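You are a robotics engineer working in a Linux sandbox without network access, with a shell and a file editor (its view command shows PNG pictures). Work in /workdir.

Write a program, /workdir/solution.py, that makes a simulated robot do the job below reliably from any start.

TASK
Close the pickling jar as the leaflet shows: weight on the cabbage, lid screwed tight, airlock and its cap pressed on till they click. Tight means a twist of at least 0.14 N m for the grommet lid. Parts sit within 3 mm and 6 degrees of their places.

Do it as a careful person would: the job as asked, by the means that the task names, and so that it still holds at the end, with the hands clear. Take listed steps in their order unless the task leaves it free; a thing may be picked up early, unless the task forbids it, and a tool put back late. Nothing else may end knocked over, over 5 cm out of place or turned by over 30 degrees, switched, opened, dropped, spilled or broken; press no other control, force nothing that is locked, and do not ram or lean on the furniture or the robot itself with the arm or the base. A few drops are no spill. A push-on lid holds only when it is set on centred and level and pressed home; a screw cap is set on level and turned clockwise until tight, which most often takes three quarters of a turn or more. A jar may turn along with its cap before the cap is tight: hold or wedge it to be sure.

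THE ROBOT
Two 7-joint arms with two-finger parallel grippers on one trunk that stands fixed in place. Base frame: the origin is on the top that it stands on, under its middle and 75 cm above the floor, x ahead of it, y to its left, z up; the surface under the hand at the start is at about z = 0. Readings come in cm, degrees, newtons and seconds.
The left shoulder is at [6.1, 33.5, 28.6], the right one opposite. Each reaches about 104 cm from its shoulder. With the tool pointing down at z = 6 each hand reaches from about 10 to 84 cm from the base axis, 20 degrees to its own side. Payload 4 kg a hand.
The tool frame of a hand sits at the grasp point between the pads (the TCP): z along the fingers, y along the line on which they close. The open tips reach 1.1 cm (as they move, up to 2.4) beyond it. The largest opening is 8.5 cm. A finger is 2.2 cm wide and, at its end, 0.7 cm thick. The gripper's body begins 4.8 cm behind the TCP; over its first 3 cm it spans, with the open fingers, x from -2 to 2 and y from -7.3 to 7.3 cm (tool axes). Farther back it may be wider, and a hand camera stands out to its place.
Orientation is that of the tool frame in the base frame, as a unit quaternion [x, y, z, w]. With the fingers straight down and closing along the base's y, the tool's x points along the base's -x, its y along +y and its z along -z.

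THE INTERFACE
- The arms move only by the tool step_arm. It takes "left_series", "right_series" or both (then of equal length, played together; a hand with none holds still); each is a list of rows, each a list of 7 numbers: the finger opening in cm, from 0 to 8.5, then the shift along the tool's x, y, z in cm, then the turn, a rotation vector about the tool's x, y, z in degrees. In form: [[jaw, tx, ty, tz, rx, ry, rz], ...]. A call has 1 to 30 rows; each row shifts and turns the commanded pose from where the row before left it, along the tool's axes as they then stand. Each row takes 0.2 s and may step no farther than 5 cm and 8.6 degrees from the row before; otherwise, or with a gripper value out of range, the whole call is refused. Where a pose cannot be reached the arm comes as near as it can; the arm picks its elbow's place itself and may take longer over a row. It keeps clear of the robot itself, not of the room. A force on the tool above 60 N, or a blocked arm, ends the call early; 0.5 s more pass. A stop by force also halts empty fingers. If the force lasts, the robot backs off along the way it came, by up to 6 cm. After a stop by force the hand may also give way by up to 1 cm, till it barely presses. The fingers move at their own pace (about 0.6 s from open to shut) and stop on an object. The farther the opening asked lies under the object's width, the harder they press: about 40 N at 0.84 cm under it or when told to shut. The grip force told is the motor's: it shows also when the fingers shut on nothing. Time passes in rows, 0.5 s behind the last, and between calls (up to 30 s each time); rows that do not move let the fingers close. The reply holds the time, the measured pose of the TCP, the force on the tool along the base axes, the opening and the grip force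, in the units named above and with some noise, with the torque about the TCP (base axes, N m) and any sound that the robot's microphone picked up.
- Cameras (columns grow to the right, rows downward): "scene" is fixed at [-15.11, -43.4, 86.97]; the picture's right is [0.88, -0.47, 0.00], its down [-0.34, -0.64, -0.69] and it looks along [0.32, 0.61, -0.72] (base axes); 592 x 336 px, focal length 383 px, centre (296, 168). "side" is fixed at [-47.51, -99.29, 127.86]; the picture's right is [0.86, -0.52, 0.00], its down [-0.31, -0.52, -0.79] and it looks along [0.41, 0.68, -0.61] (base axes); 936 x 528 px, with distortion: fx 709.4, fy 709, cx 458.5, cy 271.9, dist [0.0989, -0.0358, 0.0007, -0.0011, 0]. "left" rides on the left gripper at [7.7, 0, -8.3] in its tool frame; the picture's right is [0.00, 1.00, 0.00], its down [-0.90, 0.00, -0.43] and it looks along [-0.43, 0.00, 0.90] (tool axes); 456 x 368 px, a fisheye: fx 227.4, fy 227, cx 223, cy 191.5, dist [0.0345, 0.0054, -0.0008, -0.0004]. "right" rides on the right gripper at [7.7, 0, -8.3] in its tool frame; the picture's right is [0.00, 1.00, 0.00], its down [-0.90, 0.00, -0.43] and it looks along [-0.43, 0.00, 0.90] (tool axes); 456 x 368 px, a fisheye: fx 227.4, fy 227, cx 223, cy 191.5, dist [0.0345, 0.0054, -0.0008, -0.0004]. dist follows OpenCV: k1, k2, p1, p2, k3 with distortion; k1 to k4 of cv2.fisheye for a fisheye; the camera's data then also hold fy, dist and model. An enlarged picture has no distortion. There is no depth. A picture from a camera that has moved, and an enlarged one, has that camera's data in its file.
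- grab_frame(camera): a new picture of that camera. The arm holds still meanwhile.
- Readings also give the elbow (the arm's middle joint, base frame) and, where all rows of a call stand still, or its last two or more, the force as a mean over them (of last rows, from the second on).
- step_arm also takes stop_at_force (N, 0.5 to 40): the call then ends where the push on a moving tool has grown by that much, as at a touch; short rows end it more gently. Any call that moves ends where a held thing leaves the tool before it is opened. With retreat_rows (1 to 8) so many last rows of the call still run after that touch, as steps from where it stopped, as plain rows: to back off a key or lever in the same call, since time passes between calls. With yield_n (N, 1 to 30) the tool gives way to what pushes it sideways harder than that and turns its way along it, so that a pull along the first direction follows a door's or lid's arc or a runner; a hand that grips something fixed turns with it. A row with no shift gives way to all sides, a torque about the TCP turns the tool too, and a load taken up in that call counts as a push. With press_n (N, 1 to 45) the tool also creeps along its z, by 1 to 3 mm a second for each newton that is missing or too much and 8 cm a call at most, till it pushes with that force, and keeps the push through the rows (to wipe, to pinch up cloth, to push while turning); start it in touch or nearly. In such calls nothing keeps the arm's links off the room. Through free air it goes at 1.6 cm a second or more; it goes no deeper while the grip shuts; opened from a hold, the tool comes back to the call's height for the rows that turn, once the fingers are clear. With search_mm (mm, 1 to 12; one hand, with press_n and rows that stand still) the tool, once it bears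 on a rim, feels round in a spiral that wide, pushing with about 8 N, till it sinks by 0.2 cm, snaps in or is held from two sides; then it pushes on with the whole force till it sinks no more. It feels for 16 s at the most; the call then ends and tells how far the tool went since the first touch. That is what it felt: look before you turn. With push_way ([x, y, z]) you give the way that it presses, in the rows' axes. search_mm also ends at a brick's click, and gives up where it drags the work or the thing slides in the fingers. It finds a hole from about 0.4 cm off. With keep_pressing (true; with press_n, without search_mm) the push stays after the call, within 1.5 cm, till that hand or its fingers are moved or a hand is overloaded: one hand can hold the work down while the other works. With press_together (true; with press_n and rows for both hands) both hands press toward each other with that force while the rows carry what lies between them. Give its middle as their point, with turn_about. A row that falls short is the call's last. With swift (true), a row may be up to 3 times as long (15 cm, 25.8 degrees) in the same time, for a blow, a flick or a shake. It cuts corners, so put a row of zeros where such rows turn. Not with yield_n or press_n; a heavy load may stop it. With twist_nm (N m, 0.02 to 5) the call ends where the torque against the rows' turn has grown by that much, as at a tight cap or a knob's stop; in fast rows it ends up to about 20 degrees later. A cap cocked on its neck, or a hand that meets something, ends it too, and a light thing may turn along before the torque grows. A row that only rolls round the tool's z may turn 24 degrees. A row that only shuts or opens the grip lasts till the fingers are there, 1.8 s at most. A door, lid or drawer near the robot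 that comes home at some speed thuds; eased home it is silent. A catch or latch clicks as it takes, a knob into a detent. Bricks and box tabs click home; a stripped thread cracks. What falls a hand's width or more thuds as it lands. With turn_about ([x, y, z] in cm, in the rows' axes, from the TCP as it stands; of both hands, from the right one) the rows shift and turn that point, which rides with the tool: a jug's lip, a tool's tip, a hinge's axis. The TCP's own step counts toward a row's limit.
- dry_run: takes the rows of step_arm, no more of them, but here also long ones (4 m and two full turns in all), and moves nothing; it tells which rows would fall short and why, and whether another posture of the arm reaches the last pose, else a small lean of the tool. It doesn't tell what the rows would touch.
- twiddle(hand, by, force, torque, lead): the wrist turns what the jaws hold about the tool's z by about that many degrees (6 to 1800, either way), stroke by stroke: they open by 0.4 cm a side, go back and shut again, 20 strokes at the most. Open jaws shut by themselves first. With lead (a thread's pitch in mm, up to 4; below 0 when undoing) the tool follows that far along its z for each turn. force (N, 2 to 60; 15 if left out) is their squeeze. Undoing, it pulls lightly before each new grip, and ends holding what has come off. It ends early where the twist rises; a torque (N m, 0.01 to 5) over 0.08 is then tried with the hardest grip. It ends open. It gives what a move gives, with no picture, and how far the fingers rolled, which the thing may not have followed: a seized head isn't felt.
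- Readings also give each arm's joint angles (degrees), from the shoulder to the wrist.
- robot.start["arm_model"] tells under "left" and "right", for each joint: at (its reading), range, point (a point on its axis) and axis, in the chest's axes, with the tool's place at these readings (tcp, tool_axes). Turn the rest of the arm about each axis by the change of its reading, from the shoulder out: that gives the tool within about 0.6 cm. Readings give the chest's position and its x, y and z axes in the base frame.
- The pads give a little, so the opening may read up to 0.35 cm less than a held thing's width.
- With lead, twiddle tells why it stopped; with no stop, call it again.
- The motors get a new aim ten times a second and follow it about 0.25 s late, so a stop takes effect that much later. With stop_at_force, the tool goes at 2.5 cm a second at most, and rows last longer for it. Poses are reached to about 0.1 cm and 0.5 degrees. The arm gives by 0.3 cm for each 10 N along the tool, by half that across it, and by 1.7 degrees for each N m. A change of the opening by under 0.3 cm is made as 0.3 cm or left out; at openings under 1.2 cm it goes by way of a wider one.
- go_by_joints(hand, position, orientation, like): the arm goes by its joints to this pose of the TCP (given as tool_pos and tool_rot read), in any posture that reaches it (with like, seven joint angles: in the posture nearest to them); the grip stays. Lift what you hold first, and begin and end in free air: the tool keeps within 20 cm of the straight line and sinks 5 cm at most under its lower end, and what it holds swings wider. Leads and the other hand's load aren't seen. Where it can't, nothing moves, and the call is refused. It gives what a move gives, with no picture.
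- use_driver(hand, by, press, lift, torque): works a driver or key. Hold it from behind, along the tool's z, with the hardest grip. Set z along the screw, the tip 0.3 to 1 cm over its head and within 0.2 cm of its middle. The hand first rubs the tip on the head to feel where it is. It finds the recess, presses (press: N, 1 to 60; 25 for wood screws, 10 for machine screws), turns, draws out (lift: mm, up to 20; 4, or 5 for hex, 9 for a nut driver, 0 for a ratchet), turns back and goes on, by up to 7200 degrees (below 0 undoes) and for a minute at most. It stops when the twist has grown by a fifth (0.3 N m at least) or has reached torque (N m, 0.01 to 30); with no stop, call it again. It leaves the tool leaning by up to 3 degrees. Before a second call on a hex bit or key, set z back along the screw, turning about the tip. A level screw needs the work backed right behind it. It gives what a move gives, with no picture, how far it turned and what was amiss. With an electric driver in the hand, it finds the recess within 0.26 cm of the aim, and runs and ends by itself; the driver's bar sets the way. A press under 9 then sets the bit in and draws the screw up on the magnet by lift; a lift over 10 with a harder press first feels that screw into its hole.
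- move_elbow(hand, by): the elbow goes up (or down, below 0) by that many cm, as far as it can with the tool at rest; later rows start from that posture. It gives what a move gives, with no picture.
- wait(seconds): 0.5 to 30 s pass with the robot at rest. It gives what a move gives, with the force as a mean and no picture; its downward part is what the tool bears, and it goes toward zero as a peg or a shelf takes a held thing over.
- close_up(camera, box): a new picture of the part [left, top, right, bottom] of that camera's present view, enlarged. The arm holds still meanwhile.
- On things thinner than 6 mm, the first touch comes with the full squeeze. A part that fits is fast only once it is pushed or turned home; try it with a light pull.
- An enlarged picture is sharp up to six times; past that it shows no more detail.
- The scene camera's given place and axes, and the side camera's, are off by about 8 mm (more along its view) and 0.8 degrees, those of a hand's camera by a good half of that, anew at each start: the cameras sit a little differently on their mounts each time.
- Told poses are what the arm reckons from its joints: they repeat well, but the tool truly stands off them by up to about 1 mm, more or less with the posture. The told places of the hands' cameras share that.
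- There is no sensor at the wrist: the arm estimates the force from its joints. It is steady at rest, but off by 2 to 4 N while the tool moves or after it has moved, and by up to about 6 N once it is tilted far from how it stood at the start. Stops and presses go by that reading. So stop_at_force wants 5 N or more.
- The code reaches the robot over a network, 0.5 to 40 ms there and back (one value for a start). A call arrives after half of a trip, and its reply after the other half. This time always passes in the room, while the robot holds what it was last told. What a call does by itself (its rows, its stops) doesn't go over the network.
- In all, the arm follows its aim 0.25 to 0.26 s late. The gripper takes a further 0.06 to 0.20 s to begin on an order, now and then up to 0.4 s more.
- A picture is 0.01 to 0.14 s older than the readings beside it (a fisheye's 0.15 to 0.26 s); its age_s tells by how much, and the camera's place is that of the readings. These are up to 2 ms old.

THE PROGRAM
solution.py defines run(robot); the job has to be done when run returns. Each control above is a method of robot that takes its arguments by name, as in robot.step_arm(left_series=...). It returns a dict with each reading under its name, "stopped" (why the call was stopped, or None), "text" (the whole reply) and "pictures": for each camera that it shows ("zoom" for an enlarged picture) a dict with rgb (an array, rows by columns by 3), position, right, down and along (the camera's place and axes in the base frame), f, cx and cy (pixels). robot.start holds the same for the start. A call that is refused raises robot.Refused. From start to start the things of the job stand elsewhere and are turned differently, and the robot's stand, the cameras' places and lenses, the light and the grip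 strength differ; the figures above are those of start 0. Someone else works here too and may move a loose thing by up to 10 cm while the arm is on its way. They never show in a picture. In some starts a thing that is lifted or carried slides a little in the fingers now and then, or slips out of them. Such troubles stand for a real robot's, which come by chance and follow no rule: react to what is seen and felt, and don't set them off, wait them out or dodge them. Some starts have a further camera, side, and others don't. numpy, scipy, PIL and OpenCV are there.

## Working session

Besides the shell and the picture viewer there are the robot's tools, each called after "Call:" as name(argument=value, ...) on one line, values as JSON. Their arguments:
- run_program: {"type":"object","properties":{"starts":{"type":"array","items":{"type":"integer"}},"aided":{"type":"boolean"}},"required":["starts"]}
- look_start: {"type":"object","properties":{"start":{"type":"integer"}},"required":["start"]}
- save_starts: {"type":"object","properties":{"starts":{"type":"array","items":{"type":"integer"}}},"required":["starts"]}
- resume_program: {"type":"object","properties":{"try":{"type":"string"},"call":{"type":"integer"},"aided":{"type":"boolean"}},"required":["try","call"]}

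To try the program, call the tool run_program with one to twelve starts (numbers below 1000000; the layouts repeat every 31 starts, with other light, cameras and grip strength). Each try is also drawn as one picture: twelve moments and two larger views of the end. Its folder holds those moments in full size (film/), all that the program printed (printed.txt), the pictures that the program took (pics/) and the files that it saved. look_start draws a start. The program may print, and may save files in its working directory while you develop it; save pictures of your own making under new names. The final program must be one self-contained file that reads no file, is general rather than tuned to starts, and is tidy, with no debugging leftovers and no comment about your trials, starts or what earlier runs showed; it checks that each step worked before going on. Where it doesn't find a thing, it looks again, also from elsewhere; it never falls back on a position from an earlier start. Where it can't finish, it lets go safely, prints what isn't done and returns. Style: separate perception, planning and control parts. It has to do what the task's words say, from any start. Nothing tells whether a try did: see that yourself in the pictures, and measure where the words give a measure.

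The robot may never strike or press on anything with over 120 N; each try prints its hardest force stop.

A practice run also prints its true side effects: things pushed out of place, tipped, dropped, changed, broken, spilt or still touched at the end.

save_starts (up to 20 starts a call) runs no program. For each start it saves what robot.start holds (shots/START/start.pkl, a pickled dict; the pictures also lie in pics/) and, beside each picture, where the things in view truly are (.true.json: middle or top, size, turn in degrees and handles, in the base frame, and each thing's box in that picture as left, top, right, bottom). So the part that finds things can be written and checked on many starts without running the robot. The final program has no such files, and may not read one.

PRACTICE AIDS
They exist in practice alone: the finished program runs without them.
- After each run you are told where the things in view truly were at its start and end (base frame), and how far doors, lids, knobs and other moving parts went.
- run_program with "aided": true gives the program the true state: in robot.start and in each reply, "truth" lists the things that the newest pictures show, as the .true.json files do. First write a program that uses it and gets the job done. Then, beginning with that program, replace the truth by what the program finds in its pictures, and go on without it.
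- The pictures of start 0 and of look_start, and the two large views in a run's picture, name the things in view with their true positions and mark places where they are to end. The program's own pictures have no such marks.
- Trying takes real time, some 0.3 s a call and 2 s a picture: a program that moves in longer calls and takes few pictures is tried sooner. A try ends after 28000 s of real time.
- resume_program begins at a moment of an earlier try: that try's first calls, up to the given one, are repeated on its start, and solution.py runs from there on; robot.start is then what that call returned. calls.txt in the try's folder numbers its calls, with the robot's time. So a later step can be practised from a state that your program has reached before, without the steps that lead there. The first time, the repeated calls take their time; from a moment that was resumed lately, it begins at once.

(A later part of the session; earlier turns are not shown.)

```bash
cd /workdir; cat src/e_ctl.py; sed -n 1,260p src/f_job.py
```

```text
# ======================================================================================
# Control
# ======================================================================================

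class Trouble(Exception):
    """A step did not go as it should."""


class Hand:
    """Moves one arm and its gripper, and reads what they feel."""

    def __init__(self, robot, side, planner):
        self.robot, self.side, self.planner = robot, side, planner
        self.arm = Arm(robot.start, side)
        self.eye = Eye(robot, self, planner.bench)
        self.reply = robot.start
        self.jaw = OPEN
        self.load = None
        self.tries = 0          # how often the load has been brought to the jar in this grip
        self.settled = True
        self.parked = False
        self.pushing = False
        self.clicked = False
        self.way_out = None

    def reading(self, name):
        return np.array(self.reply[f"{self.side}_{name}"], float)

    @property
    def pose(self):
        return Pose(self.reading("tool_pos"), Rotation.from_quat(self.reading("tool_rot")).as_matrix())

    @property
    def width(self):
        return float(self.reading("gripper_width"))

    @property
    def load_place(self):
        return self.load.place.carried_by(self.pose)

    def call(self, control, **arguments):
        """Use one of the robot's controls, and note what was heard and whether the load is still there."""
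        self.reply, self.settled = control(**arguments), False
        self.arm.joints = self.reading("joint angles")
        sounds = " ".join(line for line in self.reply["text"].splitlines() if line.startswith("heard"))
        self.clicked |= "snap" in sounds or "click" in sounds
        if self.load and self.width < self.load.width - 0.45:
            part, self.load = self.load.part, None
            raise Trouble(f"the {part.name} is no longer in the fingers")
        return not self.reply["stopped"]

    def rest(self):
        """Let the arm settle, unless it has done so since it last moved."""
        if not self.settled:
            self.call(self.robot.wait, seconds=0.5)
            self.settled = True

    def run_rows(self, rows, **options):
        """Play rows; True if they ran to their end."""
        return all(self.call(self.robot.step_arm, **{f"{self.side}_series": rows[first:first + 30]}, **options)
                   for first in range(0, len(rows), 30))

    def rows(self, goals, length=4.0, degrees=8.0):
        rows, pose = [], self.pose
        for goal in goals:
            for step in pose.steps_to(goal, length, degrees):
                shift, roll = pose.inner(step.origin), turn_vector(pose.axes.T @ step.axes)
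                rows.append([self.jaw, *map(float, shift), *map(float, roll)])
                pose = step
        return rows

    def still(self, count):
        return [[self.jaw, 0, 0, 0, 0, 0, 0]] * count

    def can_follow(self, goals):
        answer = self.robot.dry_run(**{f"{self.side}_series": self.rows(goals, 100.0, 30.0)[:30]})
        return not answer.get(f"{self.side} hand would fall short")

    def move(self, *goals, length=3.0):
        """Go through poses in free air."""
        if not self.run_rows(self.rows(goals, length)) or norm(self.pose.origin - goals[-1].origin) > 0.6:
            self.rest()
            raise Trouble(f"the {self.side} hand did not get where it was sent")

    def feel(self, goal, length, force=6.0):
        """Go slowly toward a pose; True if something was met on the way."""
        for _ in range(4):
            before = self.pose.origin
            if self.run_rows(self.rows([goal], length), stop_at_force=force):
                return norm(self.pose.origin - goal.origin) > 0.5
            if norm(self.pose.origin - before) < 0.15:
                break
        return True

    def set_jaw(self, width):
        if abs(width - self.jaw) > 0.01:
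            self.jaw = float(width)
            self.run_rows(self.still(2))

    def grip(self, grasp):
        """Close on a part; the opening tells whether it is there."""
        load = grasp.load()
        self.set_jaw(max(load.width - 1.0, 0))
        if not load.width - 0.4 < self.width < grasp.span + 0.4:
            self.release(2.0)
            raise Trouble(f"the fingers did not close on the {load.part.name}")
        self.load, self.tries = load, 0

    def press(self, force, rows, **options):
        """Push straight down with a force while the rows play."""
        self.pushing = True
        return self.run_rows(rows, press_n=force, push_way=(-UP @ self.pose.axes).tolist(), **options)

    def ease(self):
        """Take the push off, so that the hand does not sink when it lets go."""
        if self.pushing:
            self.press(3, self.still(12))
            self.pushing = False

    def release(self, clearance):
        self.ease()
        width, self.load = self.width, None
        self.set_jaw(min(width + clearance, OPEN))

    def twist(self, pivot, degrees, force, **options):
        """Turn clockwise about the upright through a point while pressing down; True if it ran to its end."""
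        turns = np.linspace(0, -degrees, 1 + int(np.ceil(degrees / 5)))[1:]
        rows = self.rows([self.pose.turned(turn(step * UP), pivot) for step in turns])
        return self.press(force, rows + self.still(2 if degrees < 10 else 0), **options)

    def back_out(self):
        """Take any push off, and go back the way the hand came in."""
        self.ease()
        way_out, self.way_out = self.way_out, None
        if way_out:
            self.run_rows(self.rows([way_out], 1.5))

    def rise(self, height=TRAVEL_HEIGHT):
        self.back_out()
        for _ in range(2):
            missing = height - lowest_point(self.pose, self.width, self.load)
            if missing < 0.7 or self.run_rows(self.rows(self.arm.climb(self.pose, missing))):
                break

    def carry_in(self):
        """Lift a load just clear, and keep it low while it leaves the rim of the board."""
        for lifted in (self.pose.steps_to(self.way_out, 2.5, 8.0)[0], self.way_out):
            self.move(lifted)
            goal = self.planner.way_in(self.arm, self.pose, self.width, self.load)
            if goal:
                self.way_out = None
                return self.move(goal)

    def can_swing(self, joints):
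        return self.planner.swing_is_clear(self.arm, joints, self.width, self.load)

    def swing(self, joints, splits=2):
        """Go by the joints to a posture in free air, in shorter legs if the robot refuses a long one."""
        self.parked = False
        pose, halfway = self.arm.forward(joints)[0], (self.arm.joints + joints) / 2
        try:
            return self.call(self.robot.go_by_joints, hand=self.side, position=pose.origin.tolist(),
                             orientation=Rotation.from_matrix(pose.axes).as_quat().tolist(), like=joints.tolist())
        except self.robot.Refused:
            return splits > 0 and self.can_swing(joints) and self.swing(halfway, splits - 1) and self.swing(joints, splits - 1)

    def go_high(self, position):
        followed = self.arm.follow([Pose(np.array(position, float), tool_axes(0, 0))])
        return followed is not None and self.swing(followed[1][0])

    def go_home(self):
        return self.go_high((32, 0.7 * self.arm.shoulder[1], 45))

    def park(self):
        """Stand by, high up and to the arm's own side."""
        if not self.parked:
            spot = (22, 2 * self.arm.shoulder[1], 50)
            self.rise(TRAVEL_HEIGHT + 6)
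            self.parked = self.go_high(spot) or (self.go_home() and self.go_high(spot))

    def enter(self, route):
        """Travel to the first pose of a route; False if the arm cannot get there or cannot follow it.

        A load goes low and on straight lines where that is possible.
        """
        self.back_out()
        crossings = self.planner.crossings(route, self.pose, self.width, self.load) if self.load else []
        way = next((poses for poses in crossings if self.can_follow(poses + route.poses[1:])), None)
        if way is None:
            self.rise()
            way = route.lead
            arrived = self.can_swing(route.joints) and self.swing(route.joints) or self.go_home() and self.swing(route.joints)
            if not (arrived and self.can_follow(way + route.poses[1:])):
                return False
        self.move(*way)
        return True

# ======================================================================================
# The job
# ======================================================================================

ATTEMPTS = 12
AWKWARD = 8.5           # from this cost on, a part is first moved into the open
CALIBRATION_VIEWS = ((-135, 0, 20), (-45, -20, 34), (45, 0, 20), (135, 15, 30), (90, -35, 20), (0, -15, 24), (-90, 10, 26))
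LOOKOUTS = ((3, 0), (3, 20), (3, -20), (-3, 32), (-3, -32), (12, 10), (12, -10), (-9, 12), (-9, -12))   # over the board
LID_PRESS = 20          # keeps the jar from turning along with its lid
OFF_CENTRE = (0.18, 0.22, 0.25)     # how far a loose part may lie beside the middle, at each look
TIGHT = 0.3             # the twist that counts as tight, with room for the error of the reading


class Job:
    """The leaflet's steps, each of them checked and tried again where it fails."""

    def __init__(self, robot):
        self.robot = robot
        self.bench = Bench()
        self.places = self.bench.places
        self.planner = Planner(self.bench)
        self.right, self.left = (Hand(robot, side, self.planner) for side in ("right", "left"))
        self.hands = {hand.arm: hand for hand in (self.right, self.left)}
        self.arms = [(self.right.arm, 0.0), (self.left.arm, 1.5)]
        self.seated = set()     # parts that stand in their places on the jar
        self.clicked = set()
        self.witness = None     # the hand that last saw where the lid stands on the jar

    # ---- looking ----

    def claim(self, hand):
        """Give a hand the room over the bench."""
        (self.left if hand is self.right else self.right).park()

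    def hover(self, hand, x, y):
        """An overview from high above a spot."""
        self.claim(hand)
        hand.rise(TRAVEL_HEIGHT + 4)
        if not (hand.go_high((x, y, 42)) or hand.go_home() and hand.go_high((x, y, 42))):
            raise Trouble("the hand cannot get above the bench")
        return hand.eye.overview()

    def find_board(self):
        found = []
        for y in (-17, -45, 10, -31, -3):
            view = self.hover(self.right, 29, y)
            found.append((*find_board(view), view))
            if found[-1][0] > 0.85:
                break
        score, self.bench.board, view = max(found, key=lambda entry: entry[0])
        if score < 0.55:
            raise Trouble("the board is not to be seen")
        return view

    def forget(self, part):
        self.places.pop(part, None)
        self.seated.discard(part)
        self.clicked.discard(part)

    def note(self, part, fit):
        """Take a measurement in, and judge by it whether the part is seated."""
        if part is not JAR and JAR in self.places and part.sits(fit.place, self.places[JAR]):
            self.seated.add(part)
        else:
            self.forget(part)
        self.places[part] = fit.place

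    def survey(self, parts, spots=LOOKOUTS):
        """Look for parts on the bench from one spot after the other; returns those that were not found."""
        for part in parts:
            self.forget(part)
        for across, along in spots:
            if parts:
                x, y, _ = self.bench.board.outer((across, along, 0))
                view = self.hover(self.right, x, min(y, 12))
                for part in parts:
                    fit = self.right.eye.search(view, part)
                    if fit:
                        self.note(part, fit)
                parts = [part for part in parts if part not in self.places]
        return parts

    def find_all(self, parts, spots=LOOKOUTS):
        missing = self.survey(parts, spots)
        if missing:
            raise Trouble("not to be seen: " + ", ".join(part.name for part in missing))

    def find_on_jar(self, part):
        """Look for a part on the jar; True if the views from two sides agree on it."""
        fits, seat = [], self.places[JAR].raised(part.seat)
        self.places[part] = seat
        try:
            for azimuths in ((45, 90, 135), (225, 270, 315)):
                self.inspect(self.right, part, azimuths)
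                fits.append(self.right.eye.on_jar(part, seat))
        finally:
            self.forget(part)
        if all(fit.shows(part) for fit in fits) and norm(fits[0].place.foot - fits[1].place.foot) < 0.8:
            self.note(part, max(fits, key=lambda fit: fit.score))
        return part in self.places

    def approach(self, hand, part, choices, distance=22.0):
        """Bring the camera to where it sees a part well; False if there is no such place."""
        route = self.planner.viewpoint(hand.arm, part, choices, hand.width, hand.load, distance)
        return route is not None and hand.enter(route)

    def inspect(self, hand, part, azimuths=range(0, 360, 45)):
        """Look at a part from any handy side."""
        self.claim(hand)
        choices = [(abs(tilt) / 15, tool_axes(azimuth, tilt)) for azimuth in azimuths for tilt in (0, -20, 20)]
        if not (self.approach(hand, part, choices) or self.approach(hand, part, choices, 32.0)):
            raise Trouble(f"there is no view of the {part.name}")

    def sight(self, hand, part):
        """Measure a part anew from where the hand is; if it is gone, look round for it."""
        old = self.places[part]
        if part is LID and part in self.seated:
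            return self.sight_lid(hand)
        if old.foot[2] > self.places[JAR].at(WEIGHT.seat / 2)[2]:
            fit = hand.eye.on_jar(part, old)
        else:
            fit = hand.eye.resting(part, part.middle(old), 1.5)
            fit = fit if fit.shows(part) else hand.eye.search(hand.eye.overview(), part)
        if not (fit and fit.shows(part)):
            self.forget(part)
            raise Trouble(f"the {part.name} is not where it was")
        self.note(part, fit)
        if part is JAR:
            self.shift_jar(fit.place.foot)

    def sight_lid(self, hand):
        """Measure where the jar stands by the lid on it."""
        fit = hand.eye.near(LID, self.places[LID], 0.05)
        if not fit.shows(LID):
            fit = hand.eye.near(LID, self.places[LID], 0.05, reach=11.0)
        if not fit.shows(LID):
            raise Trouble("the lid on the jar is not to be seen")
        self.witness = hand
        self.shift_jar(fit.place.foot)

    def confirm_jar(self, hand):
        """See, past a load that hangs over it, that the jar is still there."""
        expected = self.places[self.landmark]
        fit = hand.eye.near(self.landmark, expected, 0.05, reach=0.5)
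        if fit.view and (fit.quality < 0.4 or norm(fit.place.foot - expected.foot) > 0.5):
            raise Trouble("the jar is not where it was seen")
        if fit.sure and self.landmark is LID:
            self.shift_jar(fit.place.foot)

    @property
    def landmark(self):
        """The part that shows best where the jar stands."""
        return LID if LID in self.seated else JAR

    def shift_jar(self, spot):
        for part in (JAR, *self.seated):
            self.places[part] = Place(np.array([*spot[:2], self.places[part].foot[2]]), UP)

    def sight_load(self, hand):
        """Measure the part in the fingers; returns how far it has shifted."""
        load, fit = hand.load, hand.eye.held()
        if not fit.sure:
            return 0.0
        hand.load = replace(load, place=fit.place.seen_from(hand.pose))
        return norm(hand.load.place.foot - load.place.foot)

    def calibrate(self, hand):
        """Learn how a hand's camera sits, from views of the lid from several sides."""
        mount, sightings, misses = hand.eye.mount, [], np.ones(1)
        place = self.places[LID]
        height, slack = LID.middle(place)[2], 0.2
        if place.tilt < 3 and LID not in self.seated:
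            height, slack = self.bench.floor(place.foot) + LID.height / 2, 0.02
        facing = np.degrees(np.arctan2(*(hand.arm.shoulder - place.foot)[1::-1]))
        for azimuth, tilt, distance in CALIBRATION_VIEWS:
            choices = [(abs(a) / 40 + abs(b) / 15, tool_axes(facing + azimuth + a, tilt + b))
                       for a in (0, 30, -30, 60, -60) for b in (0, 15, -15)]
            if self.approach(hand, LID, choices, distance):
                fit = hand.eye.near(LID, place, 3, 0.7 if place.tilt < 3 else 5)
                if not fit.shows(LID):
                    break
                sightings.append((fit.view.told, fit.view.camera.inner(LID.middle(fit.place))))
                if len(sightings) >= 5:
                    misses = mount.calibrate(sightings, height, slack)
                    if misses.max() < 0.12:
                        break
        mount.known = misses.max() < 0.4
        if not mount.known:
            mount.error = np.zeros(6)
            self.sight(hand, LID)
            raise Trouble(f"the views of the {hand.side} camera do not agree")

    def ready(self, hand):
        self.claim(hand)
        if not hand.eye.mount.known:
            self.calibrate(hand)

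    def prepare(self):
        """Find the board and the parts, and measure them with a camera whose seat is known."""
        view = self.find_board()
        self.find_all(PARTS)
        self.ready(self.right)
        self.bench.board = find_board(view)[1]
        self.find_all(PARTS)
        self.inspect(self.right, JAR)
        self.sight(self.right, JAR)

    # ---- taking and bringing ----

    def come_by(self, route, part):
        """Go to the first pose of a route, with a last look at a part on the way; False if the arm cannot."""
        hand, old = self.hands[route.arm], self.places[part]
        choices = [(0, route.poses[0].axes)]
        viewing = self.planner.viewpoint(hand.arm, part, choices, hand.width, hand.load, 19.0, route.poses)
        on_the_way = viewing is not None and hand.enter(viewing)
        if not on_the_way:
            if hand.load and hand.tries == 1 and hand is self.witness:   # no detour with a load for a second look
                return hand.enter(route)
            self.inspect(hand, part)
        self.sight(hand, part)
        new = self.places[part]
        shift = norm(part.middle(new) - part.middle(old))
        if shift > (0.8 if part is self.landmark else 0.3) or angle(new.axis, old.axis) > 4:
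            raise Trouble(f"the {part.name} is not quite where it was seen")
        if part is JAR and shift < 0.3:     # the earlier view, from above, was the sharper one
            self.shift_jar(old.foot)
        if on_the_way:
            hand.move(*viewing.poses[1:3])
        return on_the_way or hand.enter(route)

    def reached(self, ways):
        """Come near a part with the fingers open, by one way after the other that the arm can follow.

        Gives the hand, the grasp and the pose at which to close the fingers.
        """
        for grasp, route in ways:
            hand, part = self.hands[route.arm], grasp.part
            self.ready(hand)
            hand.rise()
            hand.set_jaw(grasp.opening)
            old = self.places[part]
            if self.come_by(route, self.landmark if part in self.seated else part):
                new, middle = self.places[part], part.middle(old)
                start, pose = (pose.turned(align(old.axis, new.axis), middle).shifted(part.middle(new) - middle)
                               for pose in route.poses[:2])
                hand.move(start)
                hand.way_out = start
                yield hand, grasp, pose

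    def take(self, ways):
        """Pick a part up; returns the hand, or None if the arms can follow none of the ways."""
        for hand, grasp, pose in self.reached(ways):
            if hand.feel(pose, 0.5):
                raise Trouble(f"the fingers met something on the way to the {grasp.part.name}")
            hand.grip(grasp)
            del self.places[grasp.part]
            hand.carry_in()
            return hand
        return None
```

```bash
cd /workdir; sed -n 260,545p src/f_job.py
```

```text
        return None

    def put_down(self, hand):
        """Set the held part on a free spot of the board."""
        part = hand.load.part
        route = next((route for route in self.planner.set_downs(hand.arm, hand.load, 3) if hand.enter(route)), None)
        if route is None:
            raise Trouble(f"there is no room to put the {part.name} down")
        hand.way_out = route.poses[0]
        hand.feel(route.poses[1].shifted(-0.3 * UP), 0.15)
        self.places[part] = hand.load_place
        hand.release(1.5)
        self.inspect(hand, part)
        self.sight(hand, part)

    def rake(self, part):
        """Draw a part out of a tight corner with a fingertip."""
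        for opening, route in self.planner.rakes(self.arms, part):
            hand = self.hands[route.arm]
            self.ready(hand)
            hand.rise()
            hand.set_jaw(opening)
            if self.come_by(route, part):
                hand.way_out, start, end, _ = route.poses
                if not hand.feel(start, 0.5):
                    hand.feel(end, 0.4)
                    shift = hand.pose.origin - start.origin
                    hand.way_out = hand.way_out.shifted(shift)
                    self.places[part] = Place(self.places[part].foot + shift, self.places[part].axis)
                hand.back_out()
                return True
        return False

    def fetch(self, part):
        """The hand that holds a part so that it can be brought to the jar."""
        for hand in self.hands.values():
            if hand.load and hand.load.part is part and hand.tries < 2 and self.planner.deliveries(hand.arm, hand.load):
                return hand
            if hand.load:
                self.put_down(hand)
        for count in range(4):
            direct = self.planner.to_the_jar(self.arms, part)
            if count == 0 and direct and direct[0][1].cost > AWKWARD:
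                hand = self.take(self.planner.into_the_open(self.arms, part))
                if hand:
                    self.put_down(hand)
                    continue
            hand = self.take(direct)
            if hand and self.sight_load(hand) < 0.7:
                return hand
            hand = hand or self.take(self.planner.into_the_open(self.arms, part))
            if hand:
                self.put_down(hand)
                continue
            raked = self.rake(part)
            self.inspect(self.right, part)
            self.sight(self.right, part)
            if not raked:
                break
        raise Trouble(f"the {part.name} is out of the fingers' reach")

    def bring(self, hand):
        """Carry the held part over the jar and line it up; returns the tool's pose at the end of its way down."""
        part = hand.load.part
        hand.tries += 1
        for route in self.planner.deliveries(hand.arm, hand.load, 3):
            hover, end = (hand.load.place.carried_by(pose).foot[2] - self.places[JAR].foot[2] for pose in route.poses)
            if not self.come_by(route, self.landmark):
                continue
            for _ in range(3):
                hand.move(hand.load.pose_near(self.places[JAR].raised(hover), route.poses[0]))
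                shift = self.sight_load(hand)
                if shift > 1.0:
                    raise Trouble(f"the {part.name} has slid in the fingers")
                if shift < 0.3:
                    break
            self.confirm_jar(hand)
            hand.way_out = hand.load.pose_near(self.places[JAR].raised(hover), route.poses[0])
            hand.move(hand.way_out.shifted(-1.5 * UP))
            return hand.way_out.shifted((end - hover) * UP)
        raise Trouble(f"the arm cannot bring the {part.name} to the jar")

    def standing_off(self, hand):
        """How far the held part is above its seat."""
        return hand.load_place.foot[2] - self.places[JAR].at(hand.load.part.seat)[2]

    def let_go(self, hand, above=0.0, clearance=1.0):
        part = hand.load.part
        self.seated.add(part)
        self.places[part] = self.places[JAR].raised(part.seat + above)
        hand.release(clearance)
        hand.back_out()

    def set_on(self, part, highest):
        """Lower a part until it bears on the jar no higher than this above its seat; returns the hand."""
        hand = self.fetch(part)
        pose = self.bring(hand)
        hand.clicked = False
        met = hand.feel(pose.shifted(-0.7 * UP), 0.15)
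        if self.standing_off(hand) > highest:
            hand.press(10, hand.still(3), search_mm=3)
        if not met or self.standing_off(hand) > highest:
            raise Trouble(f"the {part.name} did not come to sit in its place")
        return hand

    def check(self, hand, part):
        """See that a part sits where it should; if it does not, it counts as loose again."""
        self.inspect(hand, part)
        if part is not LID:
            self.sight(hand, self.landmark)
        fit = hand.eye.on_jar(part, self.places[part])
        if fit.shows(part):
            self.note(part, fit)
        else:
            self.forget(part)
        if part not in self.seated:
            raise Trouble(f"the {part.name} does not sit in its place")
        if part is LID:
            self.witness = hand
            self.shift_jar(fit.place.foot)

    # ---- the steps ----

    def off_centre(self, part):
        return (part.middle(self.places[part]) - self.places[JAR].foot) * [1, 1, 0]

    def centre(self, part):
        """Take a part by its knob, lift it a little and set it down in the middle; returns the hand."""
        offset = self.off_centre(part)
        self.shift_jar(self.places[JAR].foot)
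        for hand, grasp, pose in self.reached(self.planner.regrips(self.arms, part, offset)):
            along = unit(np.cross(pose.axes[:, 1], UP))
            half = along * (offset @ along) / 2     # across that line, the closing fingers centre it
            hand.move(hand.way_out.shifted(half))
            if part is BELL:    # the fingers come down on the cup's rim, and close until they fit into it
                hand.feel(pose.shifted(half - 0.3 * UP), 0.15)
                pose = pose.shifted((hand.pose.origin[2] - 0.35 - pose.origin[2]) * UP)
                hand.set_jaw(grasp.span + 0.5)
            hand.feel(pose.shifted(half), 0.2)
            hand.grip(grasp)
            for shift in (0.3 * UP + half, 0.3 * UP - half, 0.05 * UP - half):
                hand.feel(pose.shifted(shift), 0.2)
            self.let_go(hand, clearance=0.6)
            return hand
        raise Trouble(f"no hand can reach the {part.name} in its place")

    def lay_in(self, part):
        """Lower a part to its seat, or as near as the fingers can go, let it go and see that it lies in the middle."""
        hand = self.right
        if part not in self.seated:
            hand = self.fetch(part)
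            pose = self.bring(hand)
            if hand.feel(pose, 0.3) and hand.pose.origin[2] > pose.origin[2] + 0.6:
                raise Trouble(f"the {part.name} caught on the way in")
            self.let_go(hand)
        for allowed in OFF_CENTRE:
            self.check(hand, part)
            if norm(self.off_centre(part)) < allowed:
                return
            hand = self.centre(part)
        raise Trouble(f"the {part.name} does not stay in the middle")

    def stroke(self, hand, grasp, start):
        """One clockwise turn of the lid; returns the twist that the lid bore at its end."""
        lid = self.places[LID]
        if hand.feel(start, 0.3):
            raise Trouble("the fingers met something on the way to the lid")
        hand.way_out = None
        hand.grip(grasp)
        hand.press(LID_PRESS, hand.still(5))
        if not hand.twist(lid.foot, grasp.sweep - 6, LID_PRESS, twist_nm=0.45):
            hand.twist(lid.foot, 6, LID_PRESS)
        held = hand.reading("torque")[2]
        turned = angle(hand.pose.axes[:, 1], start.axes[:, 1])
        self.places[LID] = lid.raised(max(-THREAD_PITCH * turned / 360, self.places[JAR].at(LID.seat)[2] - lid.foot[2]))
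        hand.release(grasp.opening - grasp.hold.width)
        twist = held - hand.reading("torque")[2]
        if twist < TIGHT:
            start = start.shifted(0.5 * UP)
            hand.move(*(start.turned(turn(-left * UP), lid.foot) for left in np.linspace(turned, 0, 1 + int(np.ceil(turned / 8)))))
        return twist

    def tighten_lid(self):
        for hand, grasp, pose in self.reached(self.planner.from_above(self.arms, LID, LID.holds[0], (150, 90, 45))):
            for _ in range(0, 1000, grasp.sweep):
                if self.stroke(hand, grasp, grasp.load().pose_near(self.places[LID], pose)) >= TIGHT:
                    hand.move(hand.pose.shifted(3.5 * UP))
                    self.places[LID] = self.places[JAR].raised(LID.seat)
                    return self.check(hand, LID)
            raise Trouble("the lid does not get tight")
        raise Trouble("no hand can turn the lid")

    def screw_on(self):
        hand = self.right
        if LID not in self.seated:
            hand = self.set_on(LID, THREAD_RISE + 0.3)
            self.let_go(hand, THREAD_RISE)
        self.check(hand, LID)
        self.tighten_lid()

    def press_until_click(self, hand, forces):
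        height = hand.pose.origin[2]
        for force in forces:
            if not hand.clicked and hand.pose.origin[2] > height - 0.6:
                hand.press(force, hand.still(6))
        return hand.clicked

    def press_home(self, part):
        """Press on a part from above with the fingertips, which bear more than a grip does."""
        for hand, _, pose in self.reached(self.planner.from_above(self.arms, part, part.crown)):
            hand.clicked = False
            if hand.feel(pose.shifted(-0.8 * UP), 0.2) and self.press_until_click(hand, (20, 30, 38, 45, 45)):
                self.clicked.add(part)
                return self.check(hand, part)
            break
        raise Trouble(f"the {part.name} does not click")

    def click_on(self, part):
        """Set a part on and press it home, harder and harder until it clicks."""
        hand = self.right
        if part not in self.seated:
            hand = self.set_on(part, 0.5)
            if self.press_until_click(hand, (12, 18, 24)):
                self.clicked.add(part)
            self.let_go(hand)
        self.check(hand, part)
        if part not in self.clicked:
            self.press_home(part)

    def withdraw(self):
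        """Take the hands up and away from the jar."""
        for hand in self.hands.values():
            if hand.load and hand.load.part in self.seated:
                hand.release(1.0)
            if not hand.parked:
                hand.rise()

    def recover(self):
        """Get the hands clear, and look for what has gone missing."""
        self.withdraw()
        held = [hand.load.part for hand in self.hands.values() if hand.load]
        missing = [part for part in PARTS if part not in self.places and part not in held]
        if missing and self.right.eye.mount.known:
            lost = self.survey(missing, LOOKOUTS[:1])
            self.find_all([part for part in lost if JAR in lost or not self.find_on_jar(part)], LOOKOUTS[1:])
            if CAP in missing and CAP not in self.seated and BELL in self.seated:   # it may have hit the bell
                self.lay_in(BELL)

    def attempt(self, step, recover):
        """Try a step until it works, in other ways as the failures add up; False if it never does."""
        for count in range(ATTEMPTS):
            self.planner.variety = max(0, count - 1) * 1.5
            try:
                if count:
                    recover()
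                step()
                return True
            except (Trouble, self.robot.Refused) as trouble:
                print(f"Trouble: {trouble}")
        return False

    def leave(self):
        """Put down what is still held, and take the hands away."""
        self.withdraw()
        for hand in self.hands.values():
            if hand.load:
                self.put_down(hand)
                hand.rise()

    def do(self):
        steps = [("find the parts", self.prepare),
                 ("put the weight on the cabbage", partial(self.lay_in, WEIGHT)),
                 ("screw the lid on tight", self.screw_on),
                 ("press the airlock cup on", partial(self.click_on, CUP)),
                 ("put the float bell in", partial(self.lay_in, BELL)),
                 ("press the vent cap on", partial(self.click_on, CAP))]
        try:
            while steps and self.attempt(steps[0][1], self.recover):
                steps.pop(0)
        finally:
            self.attempt(self.leave, self.withdraw)
            print("Not done: " + "; ".join(name for name, _ in steps) if steps else "The jar is closed.")


def run(robot):
    Job(robot).do()
```

```bash
cd /workdir; cat src/c_see.py
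```

```text
# ======================================================================================
# Perception
# ======================================================================================

CONTRAST = 0.1      # the step in tint that counts as a clear edge


class View:
    """One picture, with the camera that took it."""

    def __init__(self, picture, mount):
        axes = np.array([picture["right"], picture["down"], picture["along"]], float).T
        self.told = Pose(np.array(picture["position"], float), Rotation.from_matrix(axes).as_matrix())
        self.mount = mount
        self.focal = np.array([picture["f"], picture.get("fy", picture["f"])])
        self.centre = np.array([picture["cx"], picture["cy"]]) - 0.5
        self.lens = [*picture["dist"][::-1], 1.0] if picture.get("model") == "fisheye" else None
        self.rgb = np.asarray(picture["rgb"], np.float32)
        self.size = np.array(self.rgb.shape[1::-1])
        self.maps = {}

    @property
    def camera(self):
        return self.mount.correct(self.told)

    def project(self, points):
        local = self.camera.inner(points)
        if self.lens is None:
            return local[..., :2] / np.maximum(local[..., 2:], 1e-3) * self.focal + self.centre
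        off_axis = np.arctan2(norm(local[..., :2]), local[..., 2])
        bent = off_axis * np.polyval(self.lens, off_axis ** 2)
        return unit(local[..., :2]) * bent[..., None] * self.focal + self.centre

    def shows(self, points):
        pixels = self.project(points)
        inside = np.all((pixels > 3) & (pixels < self.size - 4), axis=-1)
        return inside if self.lens is None else inside & (norm(pixels - self.centre) < 235)

    def pixels_per_cm(self, point):
        depth = norm(point - self.camera.origin) if self.lens else self.camera.inner(point)[2]
        return self.focal[0] / max(depth, 1.0)

    def tint(self, name, blur):
        """A map that is high where the picture has a tint."""
        blur = round(max(blur, 0.8), 1)
        if (name, blur) not in self.maps:
            red, green, blue = cv2.split(cv2.GaussianBlur(self.rgb, (0, 0), blur) + 6)
            top = np.maximum(red, np.maximum(green, blue))
            warm, sunny, light = (red - green) / top, (green - blue) / top, np.log(top / 260)
            self.maps[name, blur] = {
                "pale": lambda: 0.3 * light - np.hypot(warm, sunny),
                "teal": lambda: -0.6 * warm,
                "yellow": lambda: 0.7 * sunny - 0.2 * np.abs(warm),
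                "red": lambda: 0.6 * warm - 1.3 * np.abs(sunny),
                "purple": lambda: 0.4 * warm - sunny,
                "orange": lambda: 0.4 * (warm + sunny),
                "tan": lambda: -np.clip(warm, 0, 0.45) - np.clip(0.1 - sunny, 0, 0.1),
                "shade": lambda: 0.5 * np.log(green / 260)}[name]()
        return self.maps[name, blur]

    def read(self, name, pixels, blur):
        flat = pixels.reshape(len(pixels), -1, 2).astype(np.float32)
        values = cv2.remap(self.tint(name, blur), flat, None, cv2.INTER_LINEAR, borderMode=cv2.BORDER_REPLICATE)
        return values.reshape(pixels.shape[:-1])


class Mount:
    """How a hand's camera truly sits, against the place that is told for it."""

    def __init__(self):
        self.error = np.zeros(6)
        self.known = False

    def correct(self, told, error=None):
        error = self.error if error is None else error
        return Pose(told.outer(error[:3]), told.axes @ turn(error[3:]))

    def calibrate(self, sightings, height, slack):
        """From (told camera pose, one point in the camera's frame) pairs and that point's height.

        Returns by how much each sighting is missed.
        """
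        def misses(guess):
            miss = np.array([self.correct(told, guess[:6]).inner(guess[6:]) - seen for told, seen in sightings])
            rays = unit(np.array([seen for _, seen in sightings]))
            return miss - 0.6 * rays * np.sum(miss * rays, axis=1, keepdims=True)

        def residuals(guess):
            return np.concatenate([misses(guess).ravel() / 0.05, guess[:6] / 0.4, [(guess[8] - height) / slack]])

        told, seen = sightings[0]
        guess = least_squares(residuals, [*self.error, *self.correct(told).outer(seen)], loss="soft_l1").x
        self.error = guess[:6]
        return norm(misses(guess))


def entry_depth(place, cylinders, eye, rays, shrink=0.0):
    """How far unit rays from the eye run before they enter one of a part's cylinders."""
    frame = Pose(place.foot, basis(place.axis))
    start, way = frame.inner(eye), rays @ frame.axes + 1e-9
    flat, mixed = norm(way[:, :2]) ** 2, way[:, :2] @ start[:2]
    depth = np.full(len(rays), np.inf)
    for radius, bottom, top, *_ in cylinders:
        root = mixed ** 2 - flat * (start[:2] @ start[:2] - (radius - shrink) ** 2)
        half = np.sqrt(np.maximum(root, 0))
        ends = (np.array([[bottom + shrink], [top - shrink]]) - start[2]) / way[:, 2]
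        enter = np.maximum((-mixed - half) / flat, ends.min(axis=0))
        leave = np.minimum((-mixed + half) / flat, ends.max(axis=0))
        depth = np.minimum(depth, np.where((root > 0) & (enter < leave), enter, np.inf))
    return depth


@dataclass(frozen=True, eq=False)
class Edges:
    """Points on the edges of a part as a camera sees them. Normals point out of the tint."""
    points: np.ndarray
    normals: np.ndarray
    tints: np.ndarray


def visible_edges(part, place, eye, covered):
    """The outlines of a part's tints, its inner edges (tint "shade") and its marks (tint "line")."""
    points, normals, tints = [], [], []
    for radius, bottom, top, tint in part.looks:
        count = int(16 + 16 * radius)
        rims = np.vstack([place.circle(radius, bottom, count), place.circle(radius, top, count)])
        tangents = np.cross(place.axis, rims - place.foot)
        spots, ways = [rims], [tangents]
        distance, level = place.polar(eye)
        if distance > radius:
            toward = (eye - place.at(level)) / distance
            heights = np.arange(bottom + 0.15, top, 0.25)[:, None]
            for side in (-1, 1):
                spoke = toward * radius / distance + side * np.cross(place.axis, toward) * np.sqrt(1 - (radius / distance) ** 2)
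                spots.append(place.at(heights) + radius * spoke)
                ways.append(np.tile(place.axis, (len(heights), 1)))
        spots, ways = np.vstack(spots), unit(np.vstack(ways))
        rays = unit(spots - eye)
        across = np.cross(rays, ways)
        shown = (norm(across) > 0.3) & (entry_depth(place, part.looks, eye, rays, 0.01) > norm(spots - eye) - 0.1)
        across = unit(across)
        alike = [look for look in part.looks if look[3] == tint]
        plus, minus = (np.isfinite(entry_depth(place, alike, eye, unit(spots + sign * 0.12 * across - eye)))
                       for sign in (1, -1))
        inner = plus & minus & (place.polar(spots)[1] > bottom + 0.01) & (part is not JAR)
        shown &= (plus != minus) | inner
        points.append(spots[shown])
        normals.append(np.where(plus[:, None], -across, across)[shown])
        tints.append(np.where(inner, "shade", tint)[shown])
    for radius, height in part.marks:
        spots = place.circle(radius, height, 72)
        spokes, rays = unit(spots - place.at(height)), unit(spots - eye)
        shown = np.sum(spokes * rays, axis=1) < -0.25
        points.append(spots[shown])
        normals.append(unit(np.cross(rays, np.cross(place.axis, spokes)))[shown])
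        tints.append(np.full(shown.sum(), "line"))
    points, normals, tints = np.vstack(points), np.vstack(normals), np.concatenate(tints)
    free = ~covered(points)
    return Edges(points[free], normals[free], tints[free])


@dataclass(frozen=True, eq=False)
class Guess:
    """A place to begin a fit from, and how far the part may be off it along the given axes."""
    place: Place
    axes: np.ndarray
    shift: tuple
    swing: tuple


@dataclass(frozen=True, eq=False)
class Fit:
    place: Place
    quality: float      # the share of the outline that the picture bears out
    score: float        # the same, with inner edges and the sharpness of the match counted in
    view: View          # None if the part was out of view

    def shows(self, part):
        """Whether the match is good enough to take it for that part; glass has weak edges."""
        return self.quality > (0.4 if part is JAR else 0.7)

    @property
    def sure(self):
        return self.quality > 0.88


class Fitter:
    """Fits the outline of a part to one picture.

    Against a cluttered background any change in brightness counts as an edge of a pale part.
    """

    def __init__(self, view, part, covered, cluttered=False):
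        self.view, self.part, self.cluttered = view, part, cluttered
        self.covered = lambda points: covered(points) | ~view.shows(points)
        self.eye = view.camera.origin

    def steps(self, edges, offsets, span, shifts=np.zeros((1, 2))):
        """How clear the edge is at each point, at offsets along its normal or for shifts in pixels."""
        view, spots = self.view, edges.points[:, None] + offsets[:, None] * edges.normals[:, None]
        blur = 0.4 * span * view.pixels_per_cm(edges.points.mean(axis=0))
        inner, outer = (view.project(spots + sign * span * edges.normals[:, None]) + shifts for sign in (-1, 1))
        drops = np.zeros(inner.shape[:2])
        for tint in set(edges.tints):
            rows = edges.tints == tint
            read = partial(view.read, blur=blur)
            within, without = inner[rows], outer[rows]
            if tint == "line":
                drops[rows] = np.minimum(read("shade", within), read("shade", without)) - read("shade", (within + without) / 2)
            elif tint != "shade":
                drops[rows] = read(tint, within) - read(tint, without)
            if tint == "shade" or (tint == "pale" and self.cluttered):
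                drops[rows] = np.maximum(drops[rows], np.abs(read("shade", within) - read("shade", without)))
        return drops / CONTRAST

    def slide(self, guess, reach):
        """The guess moved along its first two axes to where its outline fits best, with a score."""
        edges = visible_edges(self.part, guess.place, self.eye, self.covered)
        rows = edges.tints != "shade"
        if rows.sum() < 12:
            return -1.0, guess
        edges = Edges(edges.points[rows], edges.normals[rows], edges.tints[rows])
        ticks = np.arange(-reach, reach + 0.01, 0.25)
        moves = np.array(list(itertools.product(ticks, ticks))) @ guess.axes[:, :2].T
        middle = self.part.middle(guess.place)
        shifts = self.view.project(middle + moves) - self.view.project(middle)
        scores = np.tanh(self.steps(edges, np.zeros(1), 0.25, shifts) / 1.5).mean(axis=0)
        best = np.argmax(scores - 0.03 * norm(moves) / max(reach, 1))
        return scores[best], replace(guess, place=Place(guess.place.foot + moves[best], guess.place.axis))

    def refine(self, guess):
        """Draw the outline onto the nearest edges, held back by what the guess allows."""
        part, place = self.part, guess.place
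        grain = max(0.06, 1.6 / self.view.pixels_per_cm(part.middle(place)))
        stiffness = np.zeros((6, 6))
        stiffness[:3, :3] = guess.axes.T / np.array(guess.shift)[:, None]
        stiffness[3:, 3:] = guess.axes.T / np.radians(guess.swing)[:, None]
        for window in (0.6, 0.5, 0.35, 0.25, 0.2, 0.15, 0.15):
            edges = visible_edges(part, place, self.eye, self.covered)
            outline = edges.tints != "shade"
            if outline.sum() < 12:
                return Fit(place, 0.0, 0.0, None)
            offsets = np.linspace(-window, window, 25)
            drops = self.steps(edges, offsets, max(grain, window / 4))
            summits = drops >= cv2.dilate(drops, np.ones((1, 5), np.uint8))
            liked = summits * np.tanh(np.maximum(drops, 0)) * np.exp(-0.5 * (offsets / (0.7 * window)) ** 2)
            peak = np.abs(offsets - offsets[liked.argmax(axis=1)][:, None]) <= 1.5 * grain
            height = np.where(peak, drops, 0).max(axis=1)
            crest = np.maximum(np.where(peak, drops, 0) - 0.6 * height[:, None], 0) + 1e-9
            found = crest @ offsets / crest.sum(axis=1)
            strength = np.clip(height, 0, 1)
            middle = part.middle(place)
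            slopes = np.hstack([edges.normals, np.cross(edges.points - middle, edges.normals)])
            strayed = np.concatenate([middle - part.middle(guess.place), np.cross(guess.place.axis, place.axis)])
            change = np.zeros(6)
            for spread in (window, window / 2, window / 4):
                weights = strength * np.where(outline, 1, 0.3) / (1 + ((found - slopes @ change) / spread) ** 2)
                weights = np.sqrt(weights / len(weights)) / 0.012
                change = np.linalg.lstsq(np.vstack([slopes * weights[:, None], stiffness]),
                                         np.concatenate([found * weights, -stiffness @ strayed]), rcond=None)[0]
            axis = turn(np.degrees(change[3:])) @ place.axis
            place = Place(middle + change[:3] - axis * part.height / 2, axis)
        miss = np.abs(found - slopes @ change)
        clear = np.clip(2 * height, 0, 1)
        sharp = clear * np.exp(-0.5 * (miss / 0.05) ** 2)
        return Fit(place, (clear * (miss < 0.11))[outline].mean(),
                   np.average(sharp, weights=np.where(outline, 1, 0.5)), self.view)

    def best(self, guesses, reach):
        slid = sorted((self.slide(guess, reach) for guess in guesses), key=lambda entry: -entry[0])
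        return max((self.refine(guess) for _, guess in slid[:4]), key=lambda fit: fit.score)

    def right_way_up(self, place):
        """The cap has the same outline both ways up; its open end is the one that shows an inner rim."""
        flipped = Place(place.at(CAP.height), -place.axis)
        near, far = (place, flipped) if (self.eye - CAP.middle(place)) @ place.axis < 0 else (flipped, place)
        rim = near.circle(CAP_BORE, 0, 48)
        rim = rim[~self.covered(rim)]
        if len(rim) < 8:
            return place
        normals = unit(np.cross(rim - self.eye, np.cross(near.axis, rim - near.foot)))
        steps = self.steps(Edges(rim, normals, np.full(len(rim), "shade")), np.linspace(-0.1, 0.1, 9), 0.07)
        return near if np.percentile(steps.max(axis=1), 30) > 1.2 else far


def resting_guesses(bench, part, spot, slack):
    """The usual and the odd ways in which a part can rest over a spot; slack is the doubt in height."""
    def guess(axis, floor, swing, doubt=slack):
        return Guess(part.resting(np.array([*spot[:2], floor]), axis), np.eye(3), (3, 3, doubt), swing)

    def level(tilts):
        return [guess(turn(azimuth * UP) @ turn(tilt * LEFT) @ UP, floor, (3, 3, 30) if tilt % 180 else (0.5, 0.5, 1))
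                for floor in floors for tilt in tilts for azimuth in range(0, 360, 15 if tilt % 180 else 360)]

    local = bench.board.inner(spot)[:2]
    outside = np.abs(local) - BOARD_HALF
    floors = [floor for floor, possible in ((BOARD_TOP, outside.max() < 1.5), (0.0, outside.max() > -0.5)) if possible]
    usual, side = level(part.rests), np.argmax(outside)
    if part is not JAR and -1 < outside[side] < part.extent:    # it may hang over the board's edge
        outward = bench.board.axes[:, side] * np.sign(local[side])
        if 90 in part.rests:
            usual += [guess(unit(turn(azimuth * UP) @ outward - 0.25 * UP) * sign, 0.0, (8, 8, 30), 0.5)
                      for sign in (1, -1) for azimuth in range(-60, 61, 20)]
        else:
            tilt = np.arcsin(BOARD_TOP / (part.radius + 0.6))
            usual.append(guess(np.cos(tilt) * UP + np.sin(tilt) * outward, 0.0, (4, 4, 1), 0.3))
    return usual, level(part.tumbles)


def bench_map(view, tint, height, step):
    """A tint as seen from above on a level plane, with the grid points and which of them are in view."""
    xs, ys = np.arange(0, 62, step), np.arange(-90, 70, step)
    grid = np.stack(np.broadcast_arrays(xs[:, None], ys, height), axis=-1)
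    pixels = view.project(grid)
    return view.read(tint, pixels, 0.8), grid, view.shows(grid) & (pixels[..., 1] < 225)


def find_board(view):
    """The best match of the board's rectangle in a picture from above: score and pose."""
    step = 0.25
    tan, grid, shown = bench_map(view, "tan", BOARD_TOP, step)
    slopes = [np.clip(cv2.Sobel(cv2.GaussianBlur(tan, (0, 0), 1.2), -1, *order) / 0.25, -1, 1) * shown
              for order in ((0, 1), (1, 0))]
    share = np.linspace(-0.95, 0.95, 30)
    rim = [(np.roll([sign, along], side) * BOARD_HALF, side, sign)
           for side in (0, 1) for sign in (-1, 1) for along in share]
    margin = 120
    padded = np.pad(slopes, ((0, 0), (margin, margin), (margin, margin)))
    best = (-1.0, None)
    for yaw in np.arange(-12, 12.1, 0.5):
        axes, total = turn(yaw * UP), np.zeros(tan.shape, np.float32)
        for point, side, sign in rim:
            row, column = margin + np.round(axes[:2, :2] @ point / step).astype(int)
            total -= sign * padded[side, row:row + tan.shape[0], column:column + tan.shape[1]]
        cell = np.unravel_index(total.argmax(), total.shape)
        if total[cell] / len(rim) > best[0]:
            best = (total[cell] / len(rim), Pose(grid[cell] * [1, 1, 0], axes))
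    return best


def find_blobs(view, bench, part, count):
    """Spots on the bench where a patch of a part's tint and size stands out."""
    radius, bottom, top, tint = part.looks[0]
    step = 0.4
    height = BOARD_TOP + (top - 2 if part is JAR else min(radius, top / 2 + 0.3))
    values, grid, shown = bench_map(view, tint, height, step)

    def disc(size):
        return cv2.getStructuringElement(cv2.MORPH_ELLIPSE, (2 * int(size / step) + 1,) * 2)

    values = cv2.morphologyEx(cv2.GaussianBlur(values, (0, 0), 0.7), cv2.MORPH_CLOSE, disc(0.4 * radius))
    patches = cv2.morphologyEx(values, cv2.MORPH_OPEN, disc(0.62 * min(radius, 0.6 * part.height)))
    patches = cv2.GaussianBlur(patches - cv2.morphologyEx(patches, cv2.MORPH_OPEN, disc(radius + 1.6)), (0, 0), 0.5 * radius / step)
    points = grid.reshape(-1, 3)
    patches[~shown | (bench.fixture_distance(points * [1, 1, 0] + 2 * UP) < 0).reshape(shown.shape)] = 0
    peaks = np.flatnonzero((patches == cv2.dilate(patches, disc(2.5))) & (patches > 0.03))
    return points[peaks[np.argsort(-patches.ravel()[peaks])][:count]]


class Eye:
    """The camera on one hand: measures parts on the bench, on the jar and in the fingers."""

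    def __init__(self, robot, hand, bench):
        self.robot, self.hand, self.bench = robot, hand, bench
        self.mount = Mount()
        self.whole = View(robot.start["pictures"][hand.side], self.mount)

    def overview(self):
        self.hand.rest()
        return View(self.robot.grab_frame(camera=self.hand.side)["pictures"][self.hand.side], self.mount)

    def close_up(self, centre, radius):
        """An enlarged picture of what lies within a radius of a point; None if that is out of view."""
        self.hand.rest()
        whole, pose = self.whole, self.hand.pose
        whole.told = Pose(pose.outer(CAMERA.origin), pose.axes @ CAMERA.axes)
        if not whole.shows(centre):
            return None
        pixels = whole.project(Place(centre, unit(centre - whole.camera.origin)).circle(1.1 * radius, 0, 12))
        middle, half = (pixels.max(axis=0) + pixels.min(axis=0)) / 2, max(np.ptp(pixels, axis=0).max() / 2, 32)
        box = np.clip([middle - half, middle + half], 0, whole.size).astype(int)
        return View(self.robot.close_up(camera=self.hand.side, box=box.ravel().tolist())["pictures"]["zoom"], self.mount)

    def fitter(self, view, part, cluttered=False):
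        """A fitter that leaves out what the fingers and the other parts hide."""
        hand, eye = self.hand, view.camera.origin
        pose, load = hand.pose, hand.load
        others = [(other, place) for other, place in self.bench.places.items()
                  if other is not part and other is not (load and load.part)]

        def covered(points):
            hidden = is_hidden(pose.inner(eye), pose.inner(points), hand.width, None if load and load.part is part else load)
            for other, place in others:
                if (part, other) not in ((WEIGHT, JAR), (BELL, CUP)) or place.polar(points)[0].min() > other.radius:
                    hidden |= entry_depth(place, other.looks, eye, unit(points - eye), -0.1) < norm(points - eye) - 0.4
            return hidden

        return Fitter(view, part, covered, cluttered)

    def measure(self, part, guesses, reach, odd_guesses=()):
        """The best fit within reach of the guesses; the odd ones count only where they fit clearly better."""
        view = self.close_up(part.middle(guesses[0].place), part.extent + reach + 0.5)
        if view is None:
            return Fit(guesses[0].place, 0.0, 0.0, None)
        fitter = self.fitter(view, part)
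        fit = fitter.best(guesses, reach)
        if odd_guesses and not fit.sure:
            odd = fitter.best(odd_guesses, reach)
            fit = odd if odd.quality > max(0.8, fit.quality + 0.1) else fit
        return replace(fit, place=fitter.right_way_up(fit.place)) if part is CAP else fit

    def resting(self, part, spot, reach=2.5):
        """A part that rests on the bench within reach of a spot."""
        usual, odd = resting_guesses(self.bench, part, spot, 0.04 if self.mount.known else 0.5)
        return self.measure(part, usual, reach, odd if self.mount.known else ())

    def near(self, part, place, slack, swing=0.7, reach=1.5):
        """A part that stands near a place; slack and swing are the doubts in its height and its tilt."""
        return self.measure(part, [Guess(place, np.eye(3), (3, 3, slack), (swing, swing, 1))], reach)

    def on_jar(self, part, expected):
        """A part that should be at a place on the jar, but may have stuck higher up or askew."""
        fit = self.near(part, expected, 0.05, 4 if part is BELL else 0.7)
        if fit.quality > 0.8 and part.sits(fit.place, self.bench.places[JAR]):
            return fit
        axes = [UP, *(unit(UP + 0.35 * heading(azimuth)) for azimuth in range(0, 360, 60))]
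        guesses = [Guess(Place(expected.at(height + part.height / 2) - axis * part.height / 2, axis),
                         np.eye(3), (3, 3, 0.7), (10, 10, 1))
                   for height in np.linspace(0, part.entry, 3) for axis in axes]
        return max(fit, self.measure(part, guesses, 3.0), key=lambda entry: entry.score)

    def search(self, view, part):
        """The best fit of a part among the likely spots of an overview, or None."""
        fits = []
        for spot in find_blobs(view, self.bench, part, 5):
            if all(other is part or other.distance(place, spot[None]) > 0 for other, place in self.bench.places.items()):
                fits.append(self.resting(part, spot))
                if fits[-1].quality > (0.6 if part is JAR else 0.9):
                    break
        best = max(fits, key=lambda fit: fit.quality, default=None)
        return best if best and best.shows(part) else None

    def held(self):
        """The part in the fingers, which may have slid or swung between the pads."""
        self.hand.rest()
        pose, load = self.hand.pose, self.hand.load
        place, axes = load.place.carried_by(pose), pose.axes[:, [0, 2, 1]]
        view = self.close_up(load.part.middle(place), load.part.extent + 1.5)
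        fitter = self.fitter(view, load.part, True)
        fit = fitter.refine(Guess(place, axes, (0.25, 0.25, 0.04), (1, 1, 3)))
        if norm(load.part.middle(fit.place) - load.part.middle(place)) < 0.3:   # no slide: the grip tells more
            fit = fitter.refine(Guess(place, axes, (0.07, 0.07, 0.04), (1, 1, 3)))
        if not fit.sure or fit.score < 0.8:
            pivot, guesses = pose.outer((0, 0, tip_reach(load.width) - 0.8)), []
            for swing in (0, 7, -7, 15, -15, 25, -25):
                rotation = turn(swing * pose.axes[:, 1])
                swung = Place(pivot + rotation @ (place.foot - pivot), rotation @ place.axis)
                guesses.append(Guess(swung, axes, (1, 1, 0.04), (2, 2, 10)))
            other = fitter.best(guesses, 1.5)
            fit = other if other.score > fit.score + 0.06 else fit
        return fit
```

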